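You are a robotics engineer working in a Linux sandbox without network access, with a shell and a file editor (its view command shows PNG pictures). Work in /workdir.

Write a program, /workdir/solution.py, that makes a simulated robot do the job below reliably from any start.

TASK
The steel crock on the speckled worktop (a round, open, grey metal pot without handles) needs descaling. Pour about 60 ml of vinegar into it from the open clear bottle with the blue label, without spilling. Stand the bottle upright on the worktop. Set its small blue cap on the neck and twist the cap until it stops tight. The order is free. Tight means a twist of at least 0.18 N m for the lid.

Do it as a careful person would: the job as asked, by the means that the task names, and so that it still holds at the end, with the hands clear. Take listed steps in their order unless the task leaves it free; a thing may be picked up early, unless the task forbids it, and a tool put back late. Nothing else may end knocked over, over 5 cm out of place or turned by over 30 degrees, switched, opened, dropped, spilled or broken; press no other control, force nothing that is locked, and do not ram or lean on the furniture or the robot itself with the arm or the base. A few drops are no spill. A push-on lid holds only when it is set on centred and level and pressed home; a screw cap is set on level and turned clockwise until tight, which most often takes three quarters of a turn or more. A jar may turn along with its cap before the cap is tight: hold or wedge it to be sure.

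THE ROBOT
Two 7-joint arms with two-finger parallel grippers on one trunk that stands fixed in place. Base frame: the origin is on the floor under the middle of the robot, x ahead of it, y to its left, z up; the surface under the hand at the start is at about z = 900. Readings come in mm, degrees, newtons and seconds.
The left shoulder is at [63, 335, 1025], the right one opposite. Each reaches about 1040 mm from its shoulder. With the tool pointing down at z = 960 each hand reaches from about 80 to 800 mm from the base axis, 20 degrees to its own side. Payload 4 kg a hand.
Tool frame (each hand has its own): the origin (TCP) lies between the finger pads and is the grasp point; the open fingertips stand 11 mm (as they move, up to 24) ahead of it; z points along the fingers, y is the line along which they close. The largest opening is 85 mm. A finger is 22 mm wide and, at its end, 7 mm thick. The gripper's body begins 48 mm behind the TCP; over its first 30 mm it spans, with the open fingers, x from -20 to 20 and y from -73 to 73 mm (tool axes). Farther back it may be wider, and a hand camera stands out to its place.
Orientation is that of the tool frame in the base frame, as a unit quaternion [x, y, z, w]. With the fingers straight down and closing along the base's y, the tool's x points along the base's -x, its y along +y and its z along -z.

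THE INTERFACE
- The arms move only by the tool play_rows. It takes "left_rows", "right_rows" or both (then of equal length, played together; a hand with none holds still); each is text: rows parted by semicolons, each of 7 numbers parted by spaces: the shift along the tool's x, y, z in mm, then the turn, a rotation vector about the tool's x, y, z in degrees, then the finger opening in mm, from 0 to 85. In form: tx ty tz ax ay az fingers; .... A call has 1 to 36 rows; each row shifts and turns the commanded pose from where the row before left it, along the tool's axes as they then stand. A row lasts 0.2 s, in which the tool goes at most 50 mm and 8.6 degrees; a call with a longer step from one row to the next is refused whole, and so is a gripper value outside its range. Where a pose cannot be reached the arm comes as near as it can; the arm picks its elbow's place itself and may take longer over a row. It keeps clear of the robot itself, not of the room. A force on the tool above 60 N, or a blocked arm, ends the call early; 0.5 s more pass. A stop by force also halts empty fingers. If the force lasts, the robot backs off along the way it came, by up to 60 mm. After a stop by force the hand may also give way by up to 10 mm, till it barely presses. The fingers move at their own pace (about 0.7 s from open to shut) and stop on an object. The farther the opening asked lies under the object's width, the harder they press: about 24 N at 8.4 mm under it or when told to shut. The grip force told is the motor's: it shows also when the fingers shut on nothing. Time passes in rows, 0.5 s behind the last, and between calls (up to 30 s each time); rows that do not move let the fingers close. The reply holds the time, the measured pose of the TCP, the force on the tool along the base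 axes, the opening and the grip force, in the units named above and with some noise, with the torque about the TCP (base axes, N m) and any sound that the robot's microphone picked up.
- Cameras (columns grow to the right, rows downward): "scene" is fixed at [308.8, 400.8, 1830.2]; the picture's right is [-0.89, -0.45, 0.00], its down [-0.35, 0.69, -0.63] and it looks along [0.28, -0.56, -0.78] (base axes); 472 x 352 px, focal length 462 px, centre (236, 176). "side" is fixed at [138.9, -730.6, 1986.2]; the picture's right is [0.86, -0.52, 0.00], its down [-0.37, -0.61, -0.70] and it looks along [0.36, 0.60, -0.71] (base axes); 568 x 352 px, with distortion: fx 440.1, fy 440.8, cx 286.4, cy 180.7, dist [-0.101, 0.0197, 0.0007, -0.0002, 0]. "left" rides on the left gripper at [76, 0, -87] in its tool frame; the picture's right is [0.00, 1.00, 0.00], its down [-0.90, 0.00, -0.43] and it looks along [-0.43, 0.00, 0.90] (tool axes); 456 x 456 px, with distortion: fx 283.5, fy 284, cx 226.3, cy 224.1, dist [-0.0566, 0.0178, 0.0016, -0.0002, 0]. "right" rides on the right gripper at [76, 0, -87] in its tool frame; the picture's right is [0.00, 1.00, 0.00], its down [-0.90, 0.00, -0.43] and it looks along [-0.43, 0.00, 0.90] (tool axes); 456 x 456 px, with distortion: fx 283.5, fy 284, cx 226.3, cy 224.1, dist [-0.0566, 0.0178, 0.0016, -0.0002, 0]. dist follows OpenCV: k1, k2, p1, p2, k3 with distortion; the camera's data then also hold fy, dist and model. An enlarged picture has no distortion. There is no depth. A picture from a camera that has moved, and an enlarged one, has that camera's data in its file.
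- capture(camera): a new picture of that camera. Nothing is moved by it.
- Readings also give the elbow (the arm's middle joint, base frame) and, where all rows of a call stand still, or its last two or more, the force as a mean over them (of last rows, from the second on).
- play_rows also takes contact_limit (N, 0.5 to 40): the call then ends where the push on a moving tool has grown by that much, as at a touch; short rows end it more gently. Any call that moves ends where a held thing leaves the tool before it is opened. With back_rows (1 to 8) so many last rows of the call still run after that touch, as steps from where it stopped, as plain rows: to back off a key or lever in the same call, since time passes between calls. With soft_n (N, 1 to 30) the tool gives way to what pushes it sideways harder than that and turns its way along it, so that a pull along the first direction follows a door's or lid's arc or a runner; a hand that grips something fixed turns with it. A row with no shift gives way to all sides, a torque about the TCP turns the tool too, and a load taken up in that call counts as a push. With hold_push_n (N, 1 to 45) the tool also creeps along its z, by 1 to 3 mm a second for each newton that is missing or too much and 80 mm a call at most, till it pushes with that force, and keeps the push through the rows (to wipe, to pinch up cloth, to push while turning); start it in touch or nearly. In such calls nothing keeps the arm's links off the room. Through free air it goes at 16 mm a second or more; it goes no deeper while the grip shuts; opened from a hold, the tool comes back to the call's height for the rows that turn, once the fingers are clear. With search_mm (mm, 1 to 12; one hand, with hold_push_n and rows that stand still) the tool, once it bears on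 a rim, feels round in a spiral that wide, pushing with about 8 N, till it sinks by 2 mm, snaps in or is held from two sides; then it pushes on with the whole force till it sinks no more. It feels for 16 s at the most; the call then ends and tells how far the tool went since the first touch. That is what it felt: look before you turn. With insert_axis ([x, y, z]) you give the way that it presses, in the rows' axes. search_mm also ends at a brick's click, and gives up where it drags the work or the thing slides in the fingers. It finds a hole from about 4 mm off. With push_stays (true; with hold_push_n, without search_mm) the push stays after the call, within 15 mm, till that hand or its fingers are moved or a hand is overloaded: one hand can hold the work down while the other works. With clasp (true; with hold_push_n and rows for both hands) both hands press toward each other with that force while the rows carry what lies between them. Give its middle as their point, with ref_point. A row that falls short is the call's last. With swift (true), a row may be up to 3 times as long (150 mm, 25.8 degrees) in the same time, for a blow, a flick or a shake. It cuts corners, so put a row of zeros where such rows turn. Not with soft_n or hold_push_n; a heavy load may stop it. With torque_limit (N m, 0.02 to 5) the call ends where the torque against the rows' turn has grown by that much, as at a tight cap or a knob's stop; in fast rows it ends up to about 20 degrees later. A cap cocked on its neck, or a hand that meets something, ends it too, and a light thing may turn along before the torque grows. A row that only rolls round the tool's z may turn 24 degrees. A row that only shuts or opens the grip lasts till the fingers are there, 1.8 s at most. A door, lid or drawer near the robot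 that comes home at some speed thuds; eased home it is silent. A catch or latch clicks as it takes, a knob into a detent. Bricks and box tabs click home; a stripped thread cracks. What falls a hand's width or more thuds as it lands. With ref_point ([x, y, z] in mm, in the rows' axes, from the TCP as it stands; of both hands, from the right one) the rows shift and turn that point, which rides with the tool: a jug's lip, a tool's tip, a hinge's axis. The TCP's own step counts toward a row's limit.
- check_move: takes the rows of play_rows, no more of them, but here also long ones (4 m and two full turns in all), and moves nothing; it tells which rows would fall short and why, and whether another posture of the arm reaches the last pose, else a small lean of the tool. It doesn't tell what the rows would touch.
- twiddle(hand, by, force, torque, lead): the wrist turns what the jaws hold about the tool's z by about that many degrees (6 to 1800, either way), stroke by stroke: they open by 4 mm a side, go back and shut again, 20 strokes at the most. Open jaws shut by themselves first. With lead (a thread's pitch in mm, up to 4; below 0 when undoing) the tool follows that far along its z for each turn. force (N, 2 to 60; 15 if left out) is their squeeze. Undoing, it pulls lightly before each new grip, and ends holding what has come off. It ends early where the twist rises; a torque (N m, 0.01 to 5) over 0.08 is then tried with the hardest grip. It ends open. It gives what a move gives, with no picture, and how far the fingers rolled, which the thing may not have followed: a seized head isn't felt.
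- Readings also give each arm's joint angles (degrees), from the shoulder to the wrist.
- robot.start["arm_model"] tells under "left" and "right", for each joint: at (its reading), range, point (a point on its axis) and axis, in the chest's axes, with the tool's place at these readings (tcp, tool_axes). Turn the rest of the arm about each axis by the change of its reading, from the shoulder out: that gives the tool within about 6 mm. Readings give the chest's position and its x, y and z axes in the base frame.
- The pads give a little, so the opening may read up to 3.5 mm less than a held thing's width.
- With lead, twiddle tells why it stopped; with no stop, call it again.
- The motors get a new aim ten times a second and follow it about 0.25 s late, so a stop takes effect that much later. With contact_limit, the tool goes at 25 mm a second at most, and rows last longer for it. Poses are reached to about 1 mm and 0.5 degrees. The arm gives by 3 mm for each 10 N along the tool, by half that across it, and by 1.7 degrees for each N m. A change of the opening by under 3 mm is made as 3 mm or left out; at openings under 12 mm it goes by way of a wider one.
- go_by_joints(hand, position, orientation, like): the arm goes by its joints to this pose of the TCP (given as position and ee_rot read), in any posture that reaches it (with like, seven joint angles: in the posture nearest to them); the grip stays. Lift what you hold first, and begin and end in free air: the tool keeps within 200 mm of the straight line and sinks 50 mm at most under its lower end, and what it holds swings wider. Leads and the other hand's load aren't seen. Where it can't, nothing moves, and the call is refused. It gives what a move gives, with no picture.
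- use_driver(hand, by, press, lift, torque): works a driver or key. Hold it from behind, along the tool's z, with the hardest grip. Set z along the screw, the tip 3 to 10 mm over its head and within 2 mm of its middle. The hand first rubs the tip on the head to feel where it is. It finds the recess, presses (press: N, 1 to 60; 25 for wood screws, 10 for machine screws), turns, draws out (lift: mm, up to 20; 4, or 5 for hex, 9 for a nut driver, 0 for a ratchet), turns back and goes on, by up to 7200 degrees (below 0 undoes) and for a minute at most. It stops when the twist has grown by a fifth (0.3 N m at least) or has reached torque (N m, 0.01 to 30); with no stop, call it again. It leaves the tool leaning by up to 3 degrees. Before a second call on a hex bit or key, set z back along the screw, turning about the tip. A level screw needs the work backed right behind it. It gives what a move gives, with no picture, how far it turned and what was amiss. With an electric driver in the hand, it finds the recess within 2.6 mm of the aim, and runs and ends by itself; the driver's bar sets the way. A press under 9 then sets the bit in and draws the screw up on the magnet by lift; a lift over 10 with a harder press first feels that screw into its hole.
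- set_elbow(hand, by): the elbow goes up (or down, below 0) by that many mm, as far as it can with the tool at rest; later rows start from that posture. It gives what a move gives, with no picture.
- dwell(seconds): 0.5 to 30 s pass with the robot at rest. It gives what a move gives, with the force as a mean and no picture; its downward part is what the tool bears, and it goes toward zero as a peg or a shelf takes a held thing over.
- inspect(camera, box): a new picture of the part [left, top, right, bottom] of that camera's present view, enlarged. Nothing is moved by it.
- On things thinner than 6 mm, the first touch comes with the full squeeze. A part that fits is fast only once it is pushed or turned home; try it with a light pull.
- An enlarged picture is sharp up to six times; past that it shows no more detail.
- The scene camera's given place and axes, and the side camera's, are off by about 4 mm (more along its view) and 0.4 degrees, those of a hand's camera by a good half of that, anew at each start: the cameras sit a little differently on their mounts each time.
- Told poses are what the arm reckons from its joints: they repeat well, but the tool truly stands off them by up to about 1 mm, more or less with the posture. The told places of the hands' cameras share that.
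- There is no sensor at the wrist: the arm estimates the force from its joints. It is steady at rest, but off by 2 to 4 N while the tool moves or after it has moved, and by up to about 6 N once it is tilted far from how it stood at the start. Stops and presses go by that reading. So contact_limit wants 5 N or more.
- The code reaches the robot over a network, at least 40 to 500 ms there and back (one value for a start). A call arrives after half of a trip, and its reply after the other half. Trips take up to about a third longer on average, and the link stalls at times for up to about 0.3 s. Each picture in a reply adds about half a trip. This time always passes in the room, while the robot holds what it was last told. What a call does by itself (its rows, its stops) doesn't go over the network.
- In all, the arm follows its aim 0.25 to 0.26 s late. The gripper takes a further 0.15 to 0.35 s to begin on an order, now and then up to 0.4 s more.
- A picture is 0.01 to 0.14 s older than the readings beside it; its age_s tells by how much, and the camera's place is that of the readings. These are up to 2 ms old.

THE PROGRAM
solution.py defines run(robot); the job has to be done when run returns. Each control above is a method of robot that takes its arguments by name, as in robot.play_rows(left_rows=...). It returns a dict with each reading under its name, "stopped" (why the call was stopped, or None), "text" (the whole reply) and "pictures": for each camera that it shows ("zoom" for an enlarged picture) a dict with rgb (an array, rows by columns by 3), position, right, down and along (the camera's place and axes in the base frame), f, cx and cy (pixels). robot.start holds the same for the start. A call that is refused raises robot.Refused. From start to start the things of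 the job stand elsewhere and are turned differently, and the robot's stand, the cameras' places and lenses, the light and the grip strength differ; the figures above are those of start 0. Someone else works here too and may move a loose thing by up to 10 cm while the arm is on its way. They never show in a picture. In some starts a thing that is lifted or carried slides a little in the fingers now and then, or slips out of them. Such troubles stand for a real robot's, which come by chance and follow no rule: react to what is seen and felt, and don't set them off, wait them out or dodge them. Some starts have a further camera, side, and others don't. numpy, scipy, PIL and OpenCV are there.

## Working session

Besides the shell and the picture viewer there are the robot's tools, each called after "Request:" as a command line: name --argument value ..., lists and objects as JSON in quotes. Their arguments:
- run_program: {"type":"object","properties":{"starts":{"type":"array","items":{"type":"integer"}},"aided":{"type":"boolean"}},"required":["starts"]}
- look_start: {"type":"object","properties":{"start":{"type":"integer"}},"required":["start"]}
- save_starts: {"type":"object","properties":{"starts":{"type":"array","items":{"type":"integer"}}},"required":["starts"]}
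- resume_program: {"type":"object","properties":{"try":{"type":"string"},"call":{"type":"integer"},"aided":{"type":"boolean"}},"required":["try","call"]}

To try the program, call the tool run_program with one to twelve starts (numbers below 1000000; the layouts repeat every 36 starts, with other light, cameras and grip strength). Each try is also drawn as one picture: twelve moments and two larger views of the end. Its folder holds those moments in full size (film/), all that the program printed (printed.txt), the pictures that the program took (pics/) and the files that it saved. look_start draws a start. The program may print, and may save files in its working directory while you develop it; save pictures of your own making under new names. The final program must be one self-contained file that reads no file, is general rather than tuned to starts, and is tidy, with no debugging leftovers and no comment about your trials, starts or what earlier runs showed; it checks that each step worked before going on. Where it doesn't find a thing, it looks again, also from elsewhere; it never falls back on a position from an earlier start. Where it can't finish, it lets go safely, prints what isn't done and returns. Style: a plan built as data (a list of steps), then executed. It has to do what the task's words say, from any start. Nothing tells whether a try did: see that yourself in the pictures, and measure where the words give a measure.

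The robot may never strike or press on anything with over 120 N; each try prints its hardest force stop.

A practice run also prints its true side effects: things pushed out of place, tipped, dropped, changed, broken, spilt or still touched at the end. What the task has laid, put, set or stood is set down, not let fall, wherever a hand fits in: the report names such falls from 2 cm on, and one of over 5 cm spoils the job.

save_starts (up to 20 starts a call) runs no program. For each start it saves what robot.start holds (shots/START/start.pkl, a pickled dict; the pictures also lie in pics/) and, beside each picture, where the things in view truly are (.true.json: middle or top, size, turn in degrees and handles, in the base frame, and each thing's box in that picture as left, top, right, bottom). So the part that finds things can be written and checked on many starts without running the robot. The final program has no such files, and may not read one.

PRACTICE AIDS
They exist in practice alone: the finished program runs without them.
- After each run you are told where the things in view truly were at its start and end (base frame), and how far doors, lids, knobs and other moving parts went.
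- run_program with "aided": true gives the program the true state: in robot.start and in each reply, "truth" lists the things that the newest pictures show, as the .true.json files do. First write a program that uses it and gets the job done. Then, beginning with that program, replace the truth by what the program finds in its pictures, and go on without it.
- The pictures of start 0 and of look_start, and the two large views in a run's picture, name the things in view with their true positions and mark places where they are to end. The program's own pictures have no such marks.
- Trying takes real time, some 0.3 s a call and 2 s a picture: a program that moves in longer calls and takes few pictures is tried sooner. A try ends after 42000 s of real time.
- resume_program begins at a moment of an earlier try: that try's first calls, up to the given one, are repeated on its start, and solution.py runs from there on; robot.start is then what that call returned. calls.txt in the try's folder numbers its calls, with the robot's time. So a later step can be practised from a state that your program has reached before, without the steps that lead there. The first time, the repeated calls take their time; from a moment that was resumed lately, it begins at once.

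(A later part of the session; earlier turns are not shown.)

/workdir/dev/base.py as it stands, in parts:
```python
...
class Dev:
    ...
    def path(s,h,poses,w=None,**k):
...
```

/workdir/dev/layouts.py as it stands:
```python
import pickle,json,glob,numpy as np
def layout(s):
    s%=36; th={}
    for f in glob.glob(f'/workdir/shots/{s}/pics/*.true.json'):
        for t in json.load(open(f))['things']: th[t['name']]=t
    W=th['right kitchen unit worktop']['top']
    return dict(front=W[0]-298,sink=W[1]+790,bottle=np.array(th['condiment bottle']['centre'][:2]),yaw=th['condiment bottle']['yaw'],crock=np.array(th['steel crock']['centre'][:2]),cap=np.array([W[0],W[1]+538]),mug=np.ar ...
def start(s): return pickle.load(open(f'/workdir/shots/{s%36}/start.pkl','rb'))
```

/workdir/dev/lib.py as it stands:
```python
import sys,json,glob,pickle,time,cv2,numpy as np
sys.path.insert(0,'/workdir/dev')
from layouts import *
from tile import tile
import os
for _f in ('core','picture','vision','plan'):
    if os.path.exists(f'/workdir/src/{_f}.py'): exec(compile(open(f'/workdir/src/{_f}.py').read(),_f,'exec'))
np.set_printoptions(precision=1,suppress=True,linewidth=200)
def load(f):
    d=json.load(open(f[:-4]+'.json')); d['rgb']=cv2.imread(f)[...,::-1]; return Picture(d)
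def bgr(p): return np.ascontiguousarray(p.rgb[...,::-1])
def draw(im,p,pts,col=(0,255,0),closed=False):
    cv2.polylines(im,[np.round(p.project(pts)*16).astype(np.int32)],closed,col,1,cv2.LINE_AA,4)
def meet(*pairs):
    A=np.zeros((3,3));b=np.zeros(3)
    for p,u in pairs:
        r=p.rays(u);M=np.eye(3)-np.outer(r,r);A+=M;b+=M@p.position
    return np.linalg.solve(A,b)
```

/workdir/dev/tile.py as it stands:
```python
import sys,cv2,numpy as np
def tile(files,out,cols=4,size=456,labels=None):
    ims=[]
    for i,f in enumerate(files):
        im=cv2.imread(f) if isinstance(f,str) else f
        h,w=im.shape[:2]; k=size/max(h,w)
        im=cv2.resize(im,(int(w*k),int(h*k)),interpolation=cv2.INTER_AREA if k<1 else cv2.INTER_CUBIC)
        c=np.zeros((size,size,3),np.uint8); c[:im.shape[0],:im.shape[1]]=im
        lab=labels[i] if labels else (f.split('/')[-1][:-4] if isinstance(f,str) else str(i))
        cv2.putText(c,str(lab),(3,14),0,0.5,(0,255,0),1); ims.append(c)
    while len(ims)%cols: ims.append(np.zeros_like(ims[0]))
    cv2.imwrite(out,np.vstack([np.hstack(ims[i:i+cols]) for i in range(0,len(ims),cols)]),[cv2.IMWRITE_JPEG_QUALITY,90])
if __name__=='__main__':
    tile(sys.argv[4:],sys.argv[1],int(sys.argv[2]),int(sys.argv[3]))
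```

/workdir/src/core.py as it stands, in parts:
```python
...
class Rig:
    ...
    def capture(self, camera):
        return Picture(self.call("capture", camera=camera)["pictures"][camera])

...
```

Request:
run_program --starts '[1086,1124,1163,1201,1241,1280,1317,1354,1392,1430,1473,1510]' --aided true

```text
start 1086: the program ran to its end; ended at 134 s after 87 calls; force stops 0; side effects: none; picture: runs/015_start1086/film.png
truly, at the start (base frame, mm): condiment bottle middle [666.0, -55.0, 993.0], turned -133.0 degrees; steel crock middle [793.0, -13.0, 962.0], turned -169.0 degrees; right kitchen unit worktop top [580.0, -568.0, 900.0], turned -90.0 degrees; mug middle [423.0, -371.0, 944.0], turned 79.0 degrees; lid middle [580.0, -30.0, 909.0], turned -90.0 degrees
truly, at the end (base frame, mm): condiment bottle middle [392.0, -158.0, 993.0], turned -166.0 degrees; steel crock middle [793.0, -13.0, 962.0], turned -169.0 degrees; right kitchen unit worktop top [580.0, -568.0, 900.0], turned -90.0 degrees; lid middle [392.0, -158.0, 1081.0], turned 29.0 degrees; mug middle [423.0, -371.0, 944.0], turned 79.0 degrees
truly, parts that move: tap spout turns from 0 (shut) to 60 (open) degrees: 0 at the start, 0 to 0 on the way, 0 at the end; tap lever turns from 0 (shut) to 40 (open) degrees: 0 at the start, 0 to 0 on the way, 0 at the end
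lift True 50.8 39.8 slid -0.3 0
down 0.0 [0.0, 0.7, -6.5] [1.2, 0.0, -4.3]
STOPPED 55 play_rows stopped in row 2 (right hand): it sank and bears again, or is held from two sides; the commanded pose is now the measured one
offset 1.0 {'t': 90.8, 'the right tool went since the first touch': [1.2, 2.1, -11.5]} sank 17.1 [393.0, -158.0, 1084.0] 0 [393.0, -158.0, 993.0] 0
turned 120 dM [-0.01, -0.01] [393.0, -158.0, 1082.0] 179.0 -165.0
turned 120 dM [0.16, 0.05] [393.0, -158.0, 1081.0] 60.0 -165.0
turned 32 dM [-0.14, 0.11] [393.0, -158.0, 1081.0] 28.0 -165.0
turned 2 dM [0.11, -0.1] [392.0, -158.0, 1081.0] 29.0 -166.0

start 1124: the program ran to its end; ended at 157 s after 86 calls; force stops 0; side effects: none; picture: runs/015_start1124/film.png
truly, at the start (base frame, mm): condiment bottle middle [372.0, 47.0, 993.0], turned 76.0 degrees; steel crock middle [737.0, 19.0, 962.0], turned 34.0 degrees; right kitchen unit worktop top [580.0, -568.0, 900.0], turned -90.0 degrees; mug middle [423.0, -351.0, 944.0], turned 79.0 degrees; lid middle [580.0, -30.0, 909.0], turned -90.0 degrees; tumbler middle [680.0, -153.0, 1558.0], turned 172.0 degrees
truly, at the end (base frame, mm): condiment bottle middle [391.0, -162.0, 993.0], turned 73.0 degrees; steel crock middle [737.0, 19.0, 962.0], turned 34.0 degrees; right kitchen unit worktop top [580.0, -568.0, 900.0], turned -90.0 degrees; lid middle [391.0, -162.0, 1081.0], turned 63.0 degrees; dishwasher program dial middle [283.0, -155.0, 777.0], turned to 0.0 degrees (shut 0.0, open 240.0); mug middle [423.0, -351.0, 944.0], turned 79.0 degrees
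truly, parts that move: tap spout turns from 0 (shut) to 60 (open) degrees: 0 at the start, 0 to 0 on the way, 0 at the end; dishwasher program dial turns from 0 (shut) to 240 (open) degrees: 0 at the start, 0 to 0 on the way, 0 at the end; tap lever turns from 0 (shut) to 40 (open) degrees: 0 at the start, 0 to 0 on the way, 0 at the end
lift True 50.4 27.7 slid 0.1 0
down 8.4 [-0.3, -2.4, -5.8] [-0.1, -2.3, -4.3]
STOPPED 54 play_rows stopped in row 2 (right hand): it sank and bears again, or is held from two sides; the commanded pose is now the measured one
offset 2.0 {'t': 106.0, 'the right tool went since the first touch': [-0.3, 3.2, -11.4]} sank 17.9 [392.0, -161.0, 1084.0] 0 [392.0, -162.0, 993.0] 0
turned 120 dM [0.07, -0.13] [392.0, -162.0, 1082.0] -149.0 75.0
turned 120 dM [-0.06, 0.04] [392.0, -162.0, 1081.0] 90.0 75.0
turned 27 dM [0.23, -0.28] [391.0, -161.0, 1081.0] 62.0 74.0
turned 5 dM [0.24, -0.16] [391.0, -162.0, 1081.0] 63.0 73.0

start 1163: the program ran to its end; ended at 143 s after 85 calls; force stops 0; side effects: none; picture: runs/015_start1163/film.png
truly, at the start (base frame, mm): condiment bottle middle [417.0, -100.0, 993.0], turned -178.0 degrees; steel crock middle [593.0, -112.0, 962.0], turned 71.0 degrees; right kitchen unit worktop top [630.0, -518.0, 900.0], turned -90.0 degrees; lid middle [630.0, 20.0, 909.0], turned -90.0 degrees
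truly, at the end (base frame, mm): condiment bottle middle [442.0, -218.0, 993.0], turned -158.0 degrees; steel crock middle [580.0, -187.0, 962.0], turned 71.0 degrees; right kitchen unit worktop top [630.0, -518.0, 900.0], turned -90.0 degrees; lid middle [442.0, -218.0, 1081.0], turned -86.0 degrees
truly, parts that move: tap spout turns from 0 (shut) to 60 (open) degrees: 0 at the start, 0 to 0 on the way, 0 at the end; tap lever turns from 0 (shut) to 40 (open) degrees: 0 at the start, 0 to 0 on the way, 0 at the end
lift True 52.1 34.4 slid 0.0 0
down 1.3 [-0.2, 2.8, -3.2] [-0.9, 2.2, 1.1]
STOPPED 53 play_rows stopped in row 2 (right hand): it sank and bears again, or is held from two sides; the commanded pose is now the measured one
offset 1.0 {'t': 93.5, 'the right tool went since the first touch': [0.7, 1.9, -11.4]} sank 16.5 [443.0, -218.0, 1084.0] 0 [442.0, -218.0, 993.0] 0
turned 120 dM [-0.02, 0.0] [443.0, -218.0, 1082.0] 61.0 -157.0
turned 120 dM [0.02, -0.08] [443.0, -218.0, 1081.0] -60.0 -157.0
turned 24 dM [0.21, -0.27] [442.0, -218.0, 1081.0] -84.0 -158.0
turned 2 dM [0.19, -0.26] [442.0, -218.0, 1081.0] -86.0 -158.0

start 1201: the program ran to its end; ended at 136 s after 80 calls; force stops 0; side effects: none; picture: runs/015_start1201/film.png
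truly, at the start (base frame, mm): condiment bottle middle [652.0, -198.0, 993.0], turned 42.0 degrees; steel crock middle [815.0, 116.0, 962.0], turned 68.0 degrees; right kitchen unit worktop top [630.0, -568.0, 900.0], turned -90.0 degrees; mug middle [473.0, -311.0, 944.0], turned 79.0 degrees
truly, at the end (base frame, mm): condiment bottle middle [482.0, 21.0, 993.0], turned 11.0 degrees; steel crock middle [815.0, 116.0, 962.0], turned 68.0 degrees; right kitchen unit worktop top [630.0, -568.0, 900.0], turned -90.0 degrees; lid middle [482.0, 21.0, 1081.0], turned -107.0 degrees; dishwasher program dial middle [333.0, -155.0, 777.0], turned to 0.0 degrees (shut 0.0, open 240.0); mug middle [473.0, -311.0, 944.0], turned 79.0 degrees
truly, parts that move: dishwasher program dial turns from 0 (shut) to 240 (open) degrees: 0 at the start, 0 to 0 on the way, 0 at the end
lift True 52.1 39.1 slid 0.0 0
down -0.3 [-1.5, -0.8, -3.9] [-1.7, -1.2, -1.7]
STOPPED 55 play_rows stopped in row 2 (right hand): it sank and bears again, or is held from two sides; the commanded pose is now the measured one
offset 1.0 {'t': 96.7, 'the right tool went since the first touch': [-0.6, 1.4, -11.5]} sank 16.8 [482.0, 21.0, 1084.0] 0 [482.0, 21.0, 993.0] 0
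turned 120 dM [0.06, -0.03] [482.0, 21.0, 1082.0] 31.0 12.0
turned 120 dM [-0.05, 0.06] [482.0, 21.0, 1081.0] -89.0 12.0
turned 17 dM [0.05, -0.08] [482.0, 21.0, 1081.0] -107.0 11.0

start 1241: the program crashed; ended at 73 s after 37 calls; force stops 0; side effects: vinegar is still touched; picture: runs/015_start1241/film.png
truly, at the start (base frame, mm): condiment bottle middle [456.0, -9.0, 993.0], turned 174.0 degrees; steel crock middle [731.0, 154.0, 962.0], turned 88.0 degrees; right kitchen unit worktop top [630.0, -468.0, 900.0], turned -90.0 degrees; mug middle [473.0, -323.0, 944.0], turned 79.0 degrees; lid middle [630.0, 70.0, 909.0], turned -90.0 degrees
truly, at the end (base frame, mm): condiment bottle middle [606.0, 63.0, 1028.0], turned -156.0 degrees; steel crock middle [731.0, 154.0, 962.0], turned 88.0 degrees; right kitchen unit worktop top [630.0, -468.0, 900.0], turned -90.0 degrees; lid middle [630.0, 70.0, 909.0], turned -90.0 degrees; mug middle [473.0, -323.0, 944.0], turned 79.0 degrees; tumbler middle [730.0, -141.0, 1558.0], turned 11.0 degrees; tumbler middle [730.0, -53.0, 1558.0], turned 172.0 degrees
truly, parts that move: tap spout turns from 0 (shut) to 60 (open) degrees: 0 at the start, 0 to 0 on the way, 0 at the end; tap lever turns from 0 (shut) to 40 (open) degrees: 0 at the start, 0 to 0 on the way, 0 at the end
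lift True 52.0 30.3 slid 0.8 0
Traceback (most recent call last):
  File "solution.py", line 729, in run
    x.stand()
    ~~~~~~~^^
  File "solution.py", line 675, in stand
    i, s.fetch = best; s.spot = r['spot'][i, :2]; s.yaw = yaw = r['stand_yaw'][i]; lift = r['return_lift'][i]
    ^^^^^^^^^^
TypeError: cannot unpack non-iterable NoneType object

start 1280: the program crashed; ended at 0 s after 0 calls; force stops 0; side effects: none; picture: runs/015_start1280/film.png
truly, at the start (base frame, mm): condiment bottle middle [538.0, -76.0, 993.0], turned -63.0 degrees; steel crock middle [832.0, -157.0, 962.0], turned -133.0 degrees
truly, at the end (base frame, mm): condiment bottle middle [538.0, -76.0, 993.0], turned -63.0 degrees; steel crock middle [832.0, -157.0, 962.0], turned -133.0 degrees
Traceback (most recent call last):
  File "solution.py", line 717, in run
    x = X(robot); rig = x.rig; rng = np.random.default_rng(int(x.place('bottle')[0]))
  File "solution.py", line 610, in __init__
    W = s.T['right kitchen unit worktop']['top']
        ~~~^^^^^^^^^^^^^^^^^^^^^^^^^^^^^^
KeyError: 'right kitchen unit worktop'

start 1317: the program ran to its end; ended at 180 s after 87 calls; force stops 0; side effects: none; picture: runs/015_start1317/film.png
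truly, at the start (base frame, mm): condiment bottle middle [355.0, -64.0, 993.0], turned -133.0 degrees; steel crock middle [806.0, -14.0, 962.0], turned 122.0 degrees; right kitchen unit worktop top [630.0, -618.0, 900.0], turned -90.0 degrees; mug middle [473.0, -409.0, 944.0], turned 79.0 degrees; lid middle [630.0, -80.0, 909.0], turned -90.0 degrees
truly, at the end (base frame, mm): condiment bottle middle [402.0, -219.0, 993.0], turned -119.0 degrees; steel crock middle [806.0, -14.0, 962.0], turned 122.0 degrees; right kitchen unit worktop top [630.0, -618.0, 900.0], turned -90.0 degrees; lid middle [402.0, -219.0, 1081.0], turned -28.0 degrees; mug middle [473.0, -409.0, 944.0], turned 79.0 degrees
truly, parts that move: tap spout turns from 0 (shut) to 60 (open) degrees: 0 at the start, 0 to 0 on the way, 0 at the end; tap lever turns from 0 (shut) to 40 (open) degrees: 0 at the start, 0 to 0 on the way, 0 at the end
lift True 52.1 38.1 slid 0.5 0
down -0.4 [1.4, -1.5, -3.4] [1.8, -1.2, -3.5]
offset 1.0 {'t': 124.9, 'the right tool went since the first touch': [0.7, -1.9, 0.0]} sank 17.0 [403.0, -221.0, 1084.0] 1 [402.0, -220.0, 993.0] 1
turned 119 dM [0.06, -0.17] [402.0, -220.0, 1082.0] 117.0 -118.0
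turned 120 dM [-0.1, -0.13] [402.0, -220.0, 1081.0] -3.0 -118.0
turned 29 dM [0.16, -0.29] [402.0, -221.0, 1081.0] -29.0 -119.0
turned 4 dM [0.23, -0.2] [402.0, -221.0, 1081.0] -28.0 -119.0

start 1354: the program crashed; ended at 0 s after 0 calls; force stops 0; side effects: none; picture: runs/015_start1354/film.png
truly, at the start (base frame, mm): condiment bottle middle [569.0, 80.0, 993.0], turned 0.0 degrees; steel crock middle [806.0, 211.0, 962.0], turned 174.0 degrees; lid middle [580.0, 20.0, 909.0], turned -90.0 degrees; tumbler middle [680.0, -103.0, 1558.0], turned 172.0 degrees; tumbler middle [680.0, -15.0, 1558.0], turned 112.0 degrees
truly, at the end (base frame, mm): condiment bottle middle [569.0, 80.0, 993.0], turned 0.0 degrees; steel crock middle [806.0, 211.0, 962.0], turned 174.0 degrees; lid middle [580.0, 20.0, 909.0], turned -90.0 degrees; tumbler middle [680.0, -103.0, 1558.0], turned 172.0 degrees; tumbler middle [680.0, -15.0, 1558.0], turned 112.0 degrees
Traceback (most recent call last):
  File "solution.py", line 717, in run
    x = X(robot); rig = x.rig; rng = np.random.default_rng(int(x.place('bottle')[0]))
  File "solution.py", line 610, in __init__
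    W = s.T['right kitchen unit worktop']['top']
        ~~~^^^^^^^^^^^^^^^^^^^^^^^^^^^^^^
KeyError: 'right kitchen unit worktop'

start 1392: the program ran to its end; ended at 74 s after 53 calls; force stops 0; side effects: none; picture: runs/015_start1392/film.png
truly, at the start (base frame, mm): condiment bottle middle [583.0, -507.0, 993.0], turned -85.0 degrees; steel crock middle [745.0, -305.0, 962.0], turned 97.0 degrees; right kitchen unit worktop top [630.0, -518.0, 900.0], turned -90.0 degrees; mug middle [473.0, -606.0, 944.0], turned 80.0 degrees
truly, at the end (base frame, mm): condiment bottle middle [581.0, -507.0, 993.0], turned -84.0 degrees; steel crock middle [745.0, -305.0, 962.0], turned 97.0 degrees; right kitchen unit worktop top [630.0, -518.0, 900.0], turned -90.0 degrees; mug middle [473.0, -606.0, 944.0], turned 80.0 degrees; plate middle [790.0, -500.0, 911.0], turned -90.0 degrees; top kitchen unit pan drawer middle [568.0, -663.0, 779.0], slid to 0.0 (shut 0.0, open 475.0); wine glass middle [730.0, -440.0, 1600.0], turned -109.0 degrees; dishwasher program dial middle [333.0, -105.0, 777.0], turned to 0.0 degrees (shut 0.0, open 240.0); wine glass middle [730.0, -355.0, 1600.0], turned 57.0 degrees; whisk middle [892.0, -555.0, 1231.0], turned -90.0 degrees; skimmer middle [892.0, -650.0, 1219.0], turned -90.0 degrees; lid middle [630.0, 20.0, 909.0], turned -90.0 degrees
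truly, parts that move: dishwasher program dial turns from 0 (shut) to 240 (open) degrees: 0 at the start, 0 to 0 on the way, 0 at the end; top kitchen unit pan drawer slides from 0 (shut) to 475 (open) mm: 0 at the start, 0 to 0 on the way, 0 at the end; middle kitchen unit pan drawer slides from 0 (shut) to 475 (open) mm: 0 at the start, 0 to 0 on the way, 0 at the end
STOPPED 22 play_rows stopped in row 4 (left hand): the arm was blocked; the commanded pose is now the measured one
lift False 52.0 34.6 slid 0.2 2
STOPPED 31 play_rows stopped in row 4 (left hand): the arm was blocked; the commanded pose is now the measured one
lift False 52.0 34.4 slid 0.6 2
STOPPED 40 play_rows stopped in row 4 (left hand): the arm was blocked; the commanded pose is now the measured one
lift False 52.0 34.3 slid 0.4 2
STOPPED 49 play_rows stopped in row 4 (left hand): the arm was blocked; the commanded pose is now the measured one
lift False 52.0 34.6 slid 0.1 2

start 1430: the program ran to its end; ended at 144 s after 87 calls; force stops 0; side effects: none; picture: runs/015_start1430/film.png
truly, at the start (base frame, mm): condiment bottle middle [307.0, -45.0, 993.0], turned 81.0 degrees; steel crock middle [784.0, 157.0, 962.0], turned 23.0 degrees; right kitchen unit worktop top [580.0, -518.0, 900.0], turned -90.0 degrees; lid middle [580.0, 20.0, 909.0], turned -90.0 degrees; mug middle [376.0, -413.0, 944.0], turned 79.0 degrees; tumbler middle [680.0, -103.0, 1558.0], turned 172.0 degrees
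truly, at the end (base frame, mm): condiment bottle middle [352.0, -219.0, 993.0], turned 95.0 degrees; steel crock middle [784.0, 157.0, 962.0], turned 23.0 degrees; right kitchen unit worktop top [580.0, -518.0, 900.0], turned -90.0 degrees; lid middle [352.0, -219.0, 1081.0], turned 30.0 degrees; mug middle [376.0, -413.0, 944.0], turned 79.0 degrees
truly, parts that move: tap spout turns from 0 (shut) to 60 (open) degrees: 0 at the start, 0 to 0 on the way, 0 at the end; tap lever turns from 0 (shut) to 40 (open) degrees: 0 at the start, 0 to 0 on the way, 0 at the end
lift True 51.9 19.6 slid -0.4 0
down 0.3 [0.2, -0.3, -0.5] [-0.3, -0.8, 2.4]
STOPPED 55 play_rows stopped in row 2 (right hand): it sank and bears again, or is held from two sides; the commanded pose is now the measured one
offset 2.0 {'t': 100.3, 'the right tool went since the first touch': [2.1, -0.7, -11.3]} sank 17.2 [353.0, -220.0, 1084.0] 0 [352.0, -220.0, 993.0] 0
turned 120 dM [-0.05, 0.02] [353.0, -220.0, 1082.0] 179.0 96.0
turned 120 dM [0.03, -0.09] [352.0, -220.0, 1081.0] 59.0 96.0
turned 32 dM [0.25, -0.2] [352.0, -219.0, 1081.0] 29.0 96.0
turned 3 dM [0.35, -0.24] [352.0, -220.0, 1081.0] 30.0 95.0

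start 1473: the program ran to its end; ended at 146 s after 79 calls; force stops 0; side effects: none; picture: runs/015_start1473/film.png
truly, at the start (base frame, mm): condiment bottle middle [347.0, -103.0, 993.0], turned -3.0 degrees; steel crock middle [852.0, 133.0, 962.0], turned -99.0 degrees; right kitchen unit worktop top [630.0, -518.0, 900.0], turned -90.0 degrees; mug middle [473.0, -371.0, 944.0], turned 79.0 degrees; lid middle [630.0, 20.0, 909.0], turned -90.0 degrees
truly, at the end (base frame, mm): condiment bottle middle [403.0, -164.0, 993.0], turned 15.0 degrees; steel crock middle [852.0, 133.0, 962.0], turned -99.0 degrees; right kitchen unit worktop top [630.0, -518.0, 900.0], turned -90.0 degrees; lid middle [403.0, -164.0, 1081.0], turned 12.0 degrees; dishwasher program dial middle [333.0, -105.0, 777.0], turned to 0.0 degrees (shut 0.0, open 240.0); mug middle [473.0, -371.0, 944.0], turned 79.0 degrees
truly, parts that move: tap spout turns from 0 (shut) to 60 (open) degrees: 0 at the start, 0 to 0 on the way, 0 at the end; tap lever turns from 0 (shut) to 40 (open) degrees: 0 at the start, 0 to 0 on the way, 0 at the end; dishwasher program dial turns from 0 (shut) to 240 (open) degrees: 0 at the start, 0 to 0 on the way, 0 at the end
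lift True 50.9 28.3 slid 0.5 0
down 13.1 [-2.4, -0.6, -2.6] [-2.0, -0.1, -2.5]
STOPPED 54 play_rows stopped in row 2 (right hand): it sank and bears again, or is held from two sides; the commanded pose is now the measured one
offset 2.0 {'t': 106.9, 'the right tool went since the first touch': [2.5, -3.3, -11.3]} sank 17.1 [403.0, -166.0, 1084.0] 1 [403.0, -165.0, 993.0] 0
turned 120 dM [0.02, 0.02] [403.0, -166.0, 1082.0] 150.0 15.0
turned 120 dM [-0.02, 0.04] [403.0, -166.0, 1081.0] 30.0 15.0
turned 18 dM [0.15, -0.2] [403.0, -165.0, 1081.0] 12.0 15.0

start 1510: the program ran to its end; ended at 143 s after 88 calls; force stops 0; side effects: none; picture: runs/015_start1510/film.png
truly, at the start (base frame, mm): condiment bottle middle [591.0, -205.0, 993.0], turned -15.0 degrees; steel crock middle [666.0, 150.0, 962.0], turned 105.0 degrees; right kitchen unit worktop top [580.0, -518.0, 900.0], turned -90.0 degrees; mug middle [306.0, -413.0, 944.0], turned 79.0 degrees; lid middle [580.0, 20.0, 909.0], turned -90.0 degrees
truly, at the end (base frame, mm): condiment bottle middle [472.0, -280.0, 993.0], turned -16.0 degrees; steel crock middle [666.0, 150.0, 962.0], turned 105.0 degrees; right kitchen unit worktop top [580.0, -518.0, 900.0], turned -90.0 degrees; lid middle [472.0, -280.0, 1081.0], turned 90.0 degrees; dishwasher program dial middle [283.0, -105.0, 777.0], turned to 0.0 degrees (shut 0.0, open 240.0); mug middle [306.0, -413.0, 944.0], turned 79.0 degrees; plate middle [740.0, -500.0, 911.0], turned -90.0 degrees
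truly, parts that move: top kitchen unit pan drawer slides from 0 (shut) to 475 (open) mm: 0 at the start, 0 to 0 on the way, 0 at the end; dishwasher program dial turns from 0 (shut) to 240 (open) degrees: 0 at the start, 0 to 0 on the way, 0 at the end
lift True 50.5 40.9 slid -0.8 0
down 14.2 [3.3, -1.2, -3.2] [2.5, -2.0, -0.9]
STOPPED 56 play_rows stopped in row 2 (right hand): it sank and bears again, or is held from two sides; the commanded pose is now the measured one
offset 3.0 {'t': 99.0, 'the right tool went since the first touch': [-0.9, -2.4, -11.5]} sank 18.1 [472.0, -279.0, 1084.0] 0 [472.0, -279.0, 993.0] 0
turned 120 dM [-0.08, 0.04] [472.0, -279.0, 1082.0] -120.0 -15.0
turned 120 dM [-0.06, 0.0] [472.0, -279.0, 1081.0] 120.0 -15.0
turned 21 dM [0.19, -0.18] [472.0, -280.0, 1081.0] 99.0 -15.0
turned 12 dM [0.12, -0.15] [472.0, -280.0, 1081.0] 90.0 -16.0
```

```bash
cd /workdir
python3 - <<'EOF'
import sys; sys.path.insert(0,'/workdir/dev')
from lib import *
last=None
for i,(n,k,v) in enumerate(pickle.load(open('runs/015_start1163/log.pkl','rb'))):
    T={t['name']:t for t in v.get('truth') or []}
    if 'left_position' in v: v0=v
    if 'steel crock' in T:
        c=T['steel crock']['centre']
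        if c!=last: print(i+1,n,v0['t'],c,v0['left_position'],v0['right_position'])
        last=c
    if 8<i<36 and 'left_position' in v: print('   ',i+1,n,v['t'],v['left_position'],v['left_width'],T.get('steel crock',{}).get('centre'))
L=pickle.load(open('runs/015_start1392/log.pkl','rb'))
for i in (17,18,19,21):
    n,k,v=L[i]
    if 'left_position' in v: print(i+1,n,v['left_position'],v['left_joint angles'],v['left_ft_force'],v['left_elbow'],v['right_position'],v['right_elbow'])
EOF
python3 dev/tile.py v/a.jpg 3 560 $(ls runs/015_start1392/film/* | sed -n '5p;6p;7p')
```

```text
1 go_by_joints 2.5 [593.0, -112.0, 962.0] [525.3, 127.4, 1302.3] [323.2, -192.9, 1235.8]
    10 go_by_joints 14.6 [447.3, 169.9, 1267.0] 85.3 [593.0, -112.0, 962.0]
    11 go_by_joints 17.5 [447.3, 169.9, 1266.9] 85.3 [593.0, -112.0, 962.0]
    12 go_by_joints 21.2 [639.5, 225.5, 1195.3] 85.3 [593.0, -112.0, 962.0]
    13 go_by_joints 24.5 [735.3, 194.2, 1121.9] 85.3 [593.0, -112.0, 962.0]
    14 go_by_joints 27.8 [663.9, 76.2, 1048.9] 85.3 [593.0, -112.0, 962.0]
    15 go_by_joints 31.1 [417.3, 10.4, 1078.1] 85.3 [593.0, -112.0, 962.0]
    18 play_rows 33.4 [416.4, 9.5, 957.7] 85.3 [593.0, -112.0, 962.0]
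    20 play_rows 36.0 [417.2, -100.4, 957.8] 85.3 [593.0, -112.0, 962.0]
    21 play_rows 38.2 [416.9, -100.4, 957.8] 52.1 [593.0, -112.0, 962.0]
    23 play_rows 40.0 [416.8, -99.8, 993.0] 52.1 [593.0, -112.0, 962.0]
    25 play_rows 42.2 [447.2, -166.2, 992.2] 52.1 [593.0, -112.0, 962.0]
    27 play_rows 46.2 [464.1, -161.2, 1022.2] 52.1 [593.0, -112.0, 962.0]
    30 play_rows 50.5 [446.8, -166.6, 992.8] 51.7 [593.0, -112.0, 962.0]
    31 play_rows 52.7 [442.1, -220.6, 992.8] 51.7 [593.0, -112.0, 962.0]
    33 play_rows 57.5 [441.9, -219.2, 959.3] 51.7 [593.0, -112.0, 962.0]
    34 play_rows 58.8 [441.9, -219.3, 959.5] 65.9 [593.0, -112.0, 962.0]
    35 play_rows 59.7 [442.3, -220.3, 958.0] 65.9 [593.0, -112.0, 962.0]
    36 play_rows 61.5 [442.2, -220.3, 958.2] 51.7 [593.0, -112.0, 962.0]
42 play_rows 73.2 [580.0, -187.0, 962.0] [442.3, -220.4, 958.2] [630.8, 20.5, 971.0]
19 play_rows [582.7, -507.3, 957.2] [54.9, 72.8, -6.8, 43.8, 6.9, -16.0, 0.2] [-1.1, 1.8, 3.0] [294.9, 5.0, 1150.0] [494.6, -505.0, 1299.9] [109.0, -418.1, 1432.9]
20 play_rows [583.3, -507.0, 958.3] [54.8, 72.7, -6.9, 43.8, 7.0, -16.0, 0.1] [-1.3, 1.7, 1.9] [295.9, 5.0, 1150.9] [494.7, -505.1, 1299.8] [109.0, -418.1, 1432.9]
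22 play_rows [582.5, -505.7, 958.8] [54.7, 71.9, -7.1, 43.7, 7.0, -13.4, 0.1] [-1.0, -0.3, -0.6] [295.0, 7.0, 1156.0] [494.8, -505.2, 1299.8] [109.0, -418.1, 1432.9]
```

View /workdir/v/a.jpg

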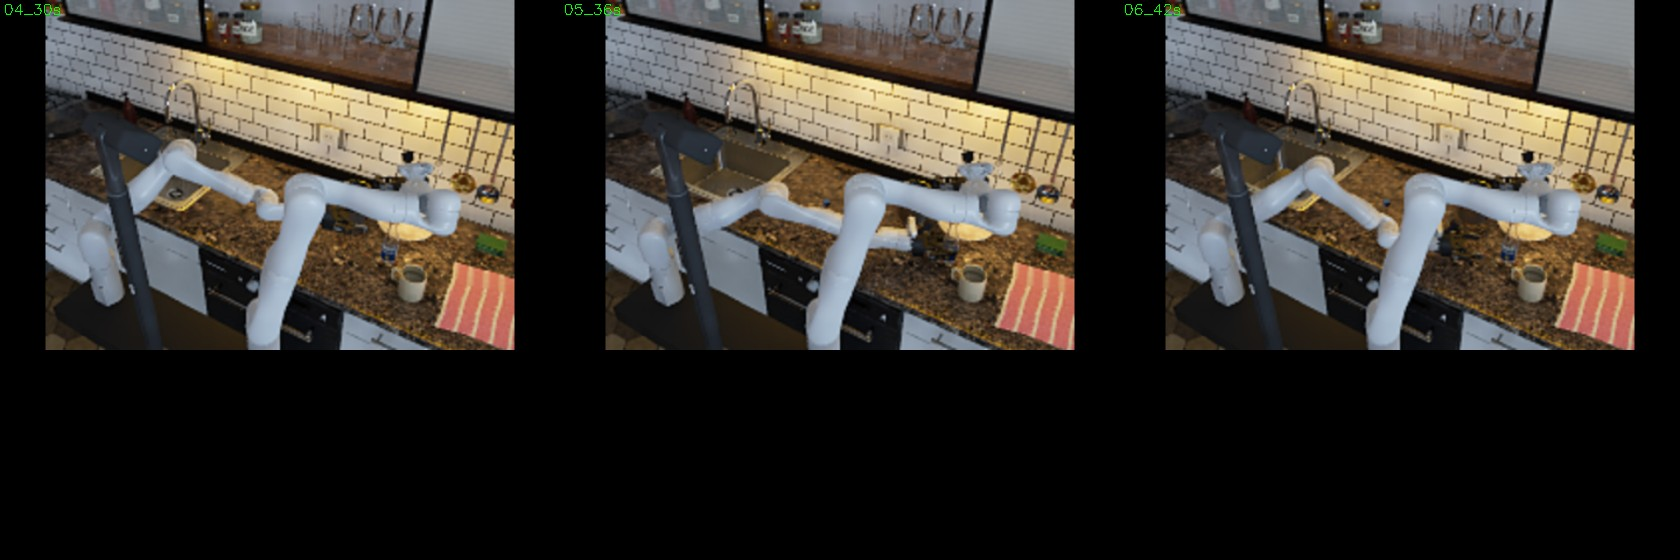

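```bash
cd /workdir; cat > solution.py <<'EOF'
import numpy as np
from scipy.spatial.transform import Rotation as R
def run(robot):
    o, h = 'right', 'left'
    r = robot.dwell(seconds=0.5)
    def lid():
        T = {t['name']: t for t in robot.capture(camera=o)['truth']}
        return T['lid']['yaw'], T['condiment bottle']['yaw']
    def ang(r): return R.from_quat(r[o + '_ee_rot'])
    def rows(n, a, w=0, z=0): return {o + '_rows': ';'.join([f'0 0 {z} 0 0 {a} {w}'] * n)}
    robot.play_rows(**rows(1, 0, 44, 0)); robot.play_rows(**rows(5, -20, 44, 0)); robot.play_rows(**rows(1, 0))
    r = robot.play_rows(**rows(23, 10), hold_push_n=4, torque_limit=0.3)
    robot.play_rows(**rows(1, 0, 44, -1.5)); robot.play_rows(**rows(8, -20, 44, 0)); robot.play_rows(**rows(1, 0))
    r0 = robot.dwell(seconds=0.6); print(lid(), r0[o + '_grasp_force'])
    for k in range(22):
        r = robot.play_rows(**rows(2, 2)); r = robot.dwell(seconds=0.5)
        print('%.1f' % (ang(r0).inv() * ang(r)).as_rotvec(degrees=True)[2], lid(), '%.2f %.2f' % (r[o + '_moment'][2] - r0[o + '_moment'][2], r[h + '_moment'][2] - r0[h + '_moment'][2]), r.get('heard', ''), end=' | ')
EOF
```

```text
(no output)
```

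Request:
resume_program --try "015_start1510" --call 56 --aided true

```text
start 1510: the program ran to its end; ended at 168 s after 76 calls; force stops 0; side effects: vinegar is still touched; vinegar/cap is still touched; picture: runs/016_start1510/film.png
truly, at the start (base frame, mm): condiment bottle middle [591.0, -205.0, 993.0], turned -15.0 degrees; steel crock middle [666.0, 150.0, 962.0], turned 105.0 degrees; right kitchen unit worktop top [580.0, -518.0, 900.0], turned -90.0 degrees; mug middle [306.0, -413.0, 944.0], turned 79.0 degrees; lid middle [580.0, 20.0, 909.0], turned -90.0 degrees
truly, at the end (base frame, mm): condiment bottle middle [472.0, -279.0, 993.0], turned -16.0 degrees; steel crock middle [666.0, 150.0, 962.0], turned 105.0 degrees; right kitchen unit worktop top [580.0, -518.0, 900.0], turned -90.0 degrees; lid middle [472.0, -279.0, 1081.0], turned 88.0 degrees; mug middle [306.0, -413.0, 944.0], turned 79.0 degrees; dishwasher program dial middle [283.0, -105.0, 777.0], turned to 0.0 degrees (shut 0.0, open 240.0); plate middle [740.0, -500.0, 911.0], turned -90.0 degrees; top kitchen unit pan drawer middle [518.0, -664.0, 779.0], slid to 0.0 (shut 0.0, open 475.0)
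truly, parts that move: top kitchen unit pan drawer slides from 0 (shut) to 475 (open) mm: 0 at the start, 0 to 0 on the way, 0 at the end; dishwasher program dial turns from 0 (shut) to 240 (open) degrees: 0 at the start, 0 to 0 on the way, 0 at the end
(130.0, -15.0) 42.1
3.8 (126.0, -15.0) 0.05 -0.04  | 7.6 (122.0, -15.0) 0.02 -0.05  | 11.8 (118.0, -15.0) 0.11 -0.06  | 15.9 (114.0, -15.0) 0.08 -0.03  | 19.8 (111.0, -15.0) 0.20 -0.10  | 23.7 (107.0, -15.0) 0.21 -0.17  | 27.7 (104.0, -15.0) 0.22 -0.22  | 31.7 (100.0, -15.0) 0.17 -0.26  | 35.4 (96.0, -15.0) 0.23 -0.29  | 39.4 (92.0, -15.0) 0.27 -0.30  | 42.9 (89.0, -16.0) 0.48 -0.55  | 46.1 (88.0, -16.0) 0.92 -0.93  | 50.2 (88.0, -17.0) 1.03 -1.07  | 54.3 (88.0, -16.0) 0.94 -0.96  | 58.6 (88.0, -16.0) 0.82 -0.87  | 62.3 (88.0, -16.0) 0.69 -0.82  | 66.7 (88.0, -16.0) 0.68 -0.73  | 70.6 (88.0, -16.0) 0.82 -0.85  | 74.1 (88.0, -16.0) 0.86 -0.91  | 78.3 (88.0, -17.0) 0.95 -0.94  | 82.4 (88.0, -17.0) 0.98 -0.93  | 86.5 (88.0, -16.0) 0.82 -0.80  |
```

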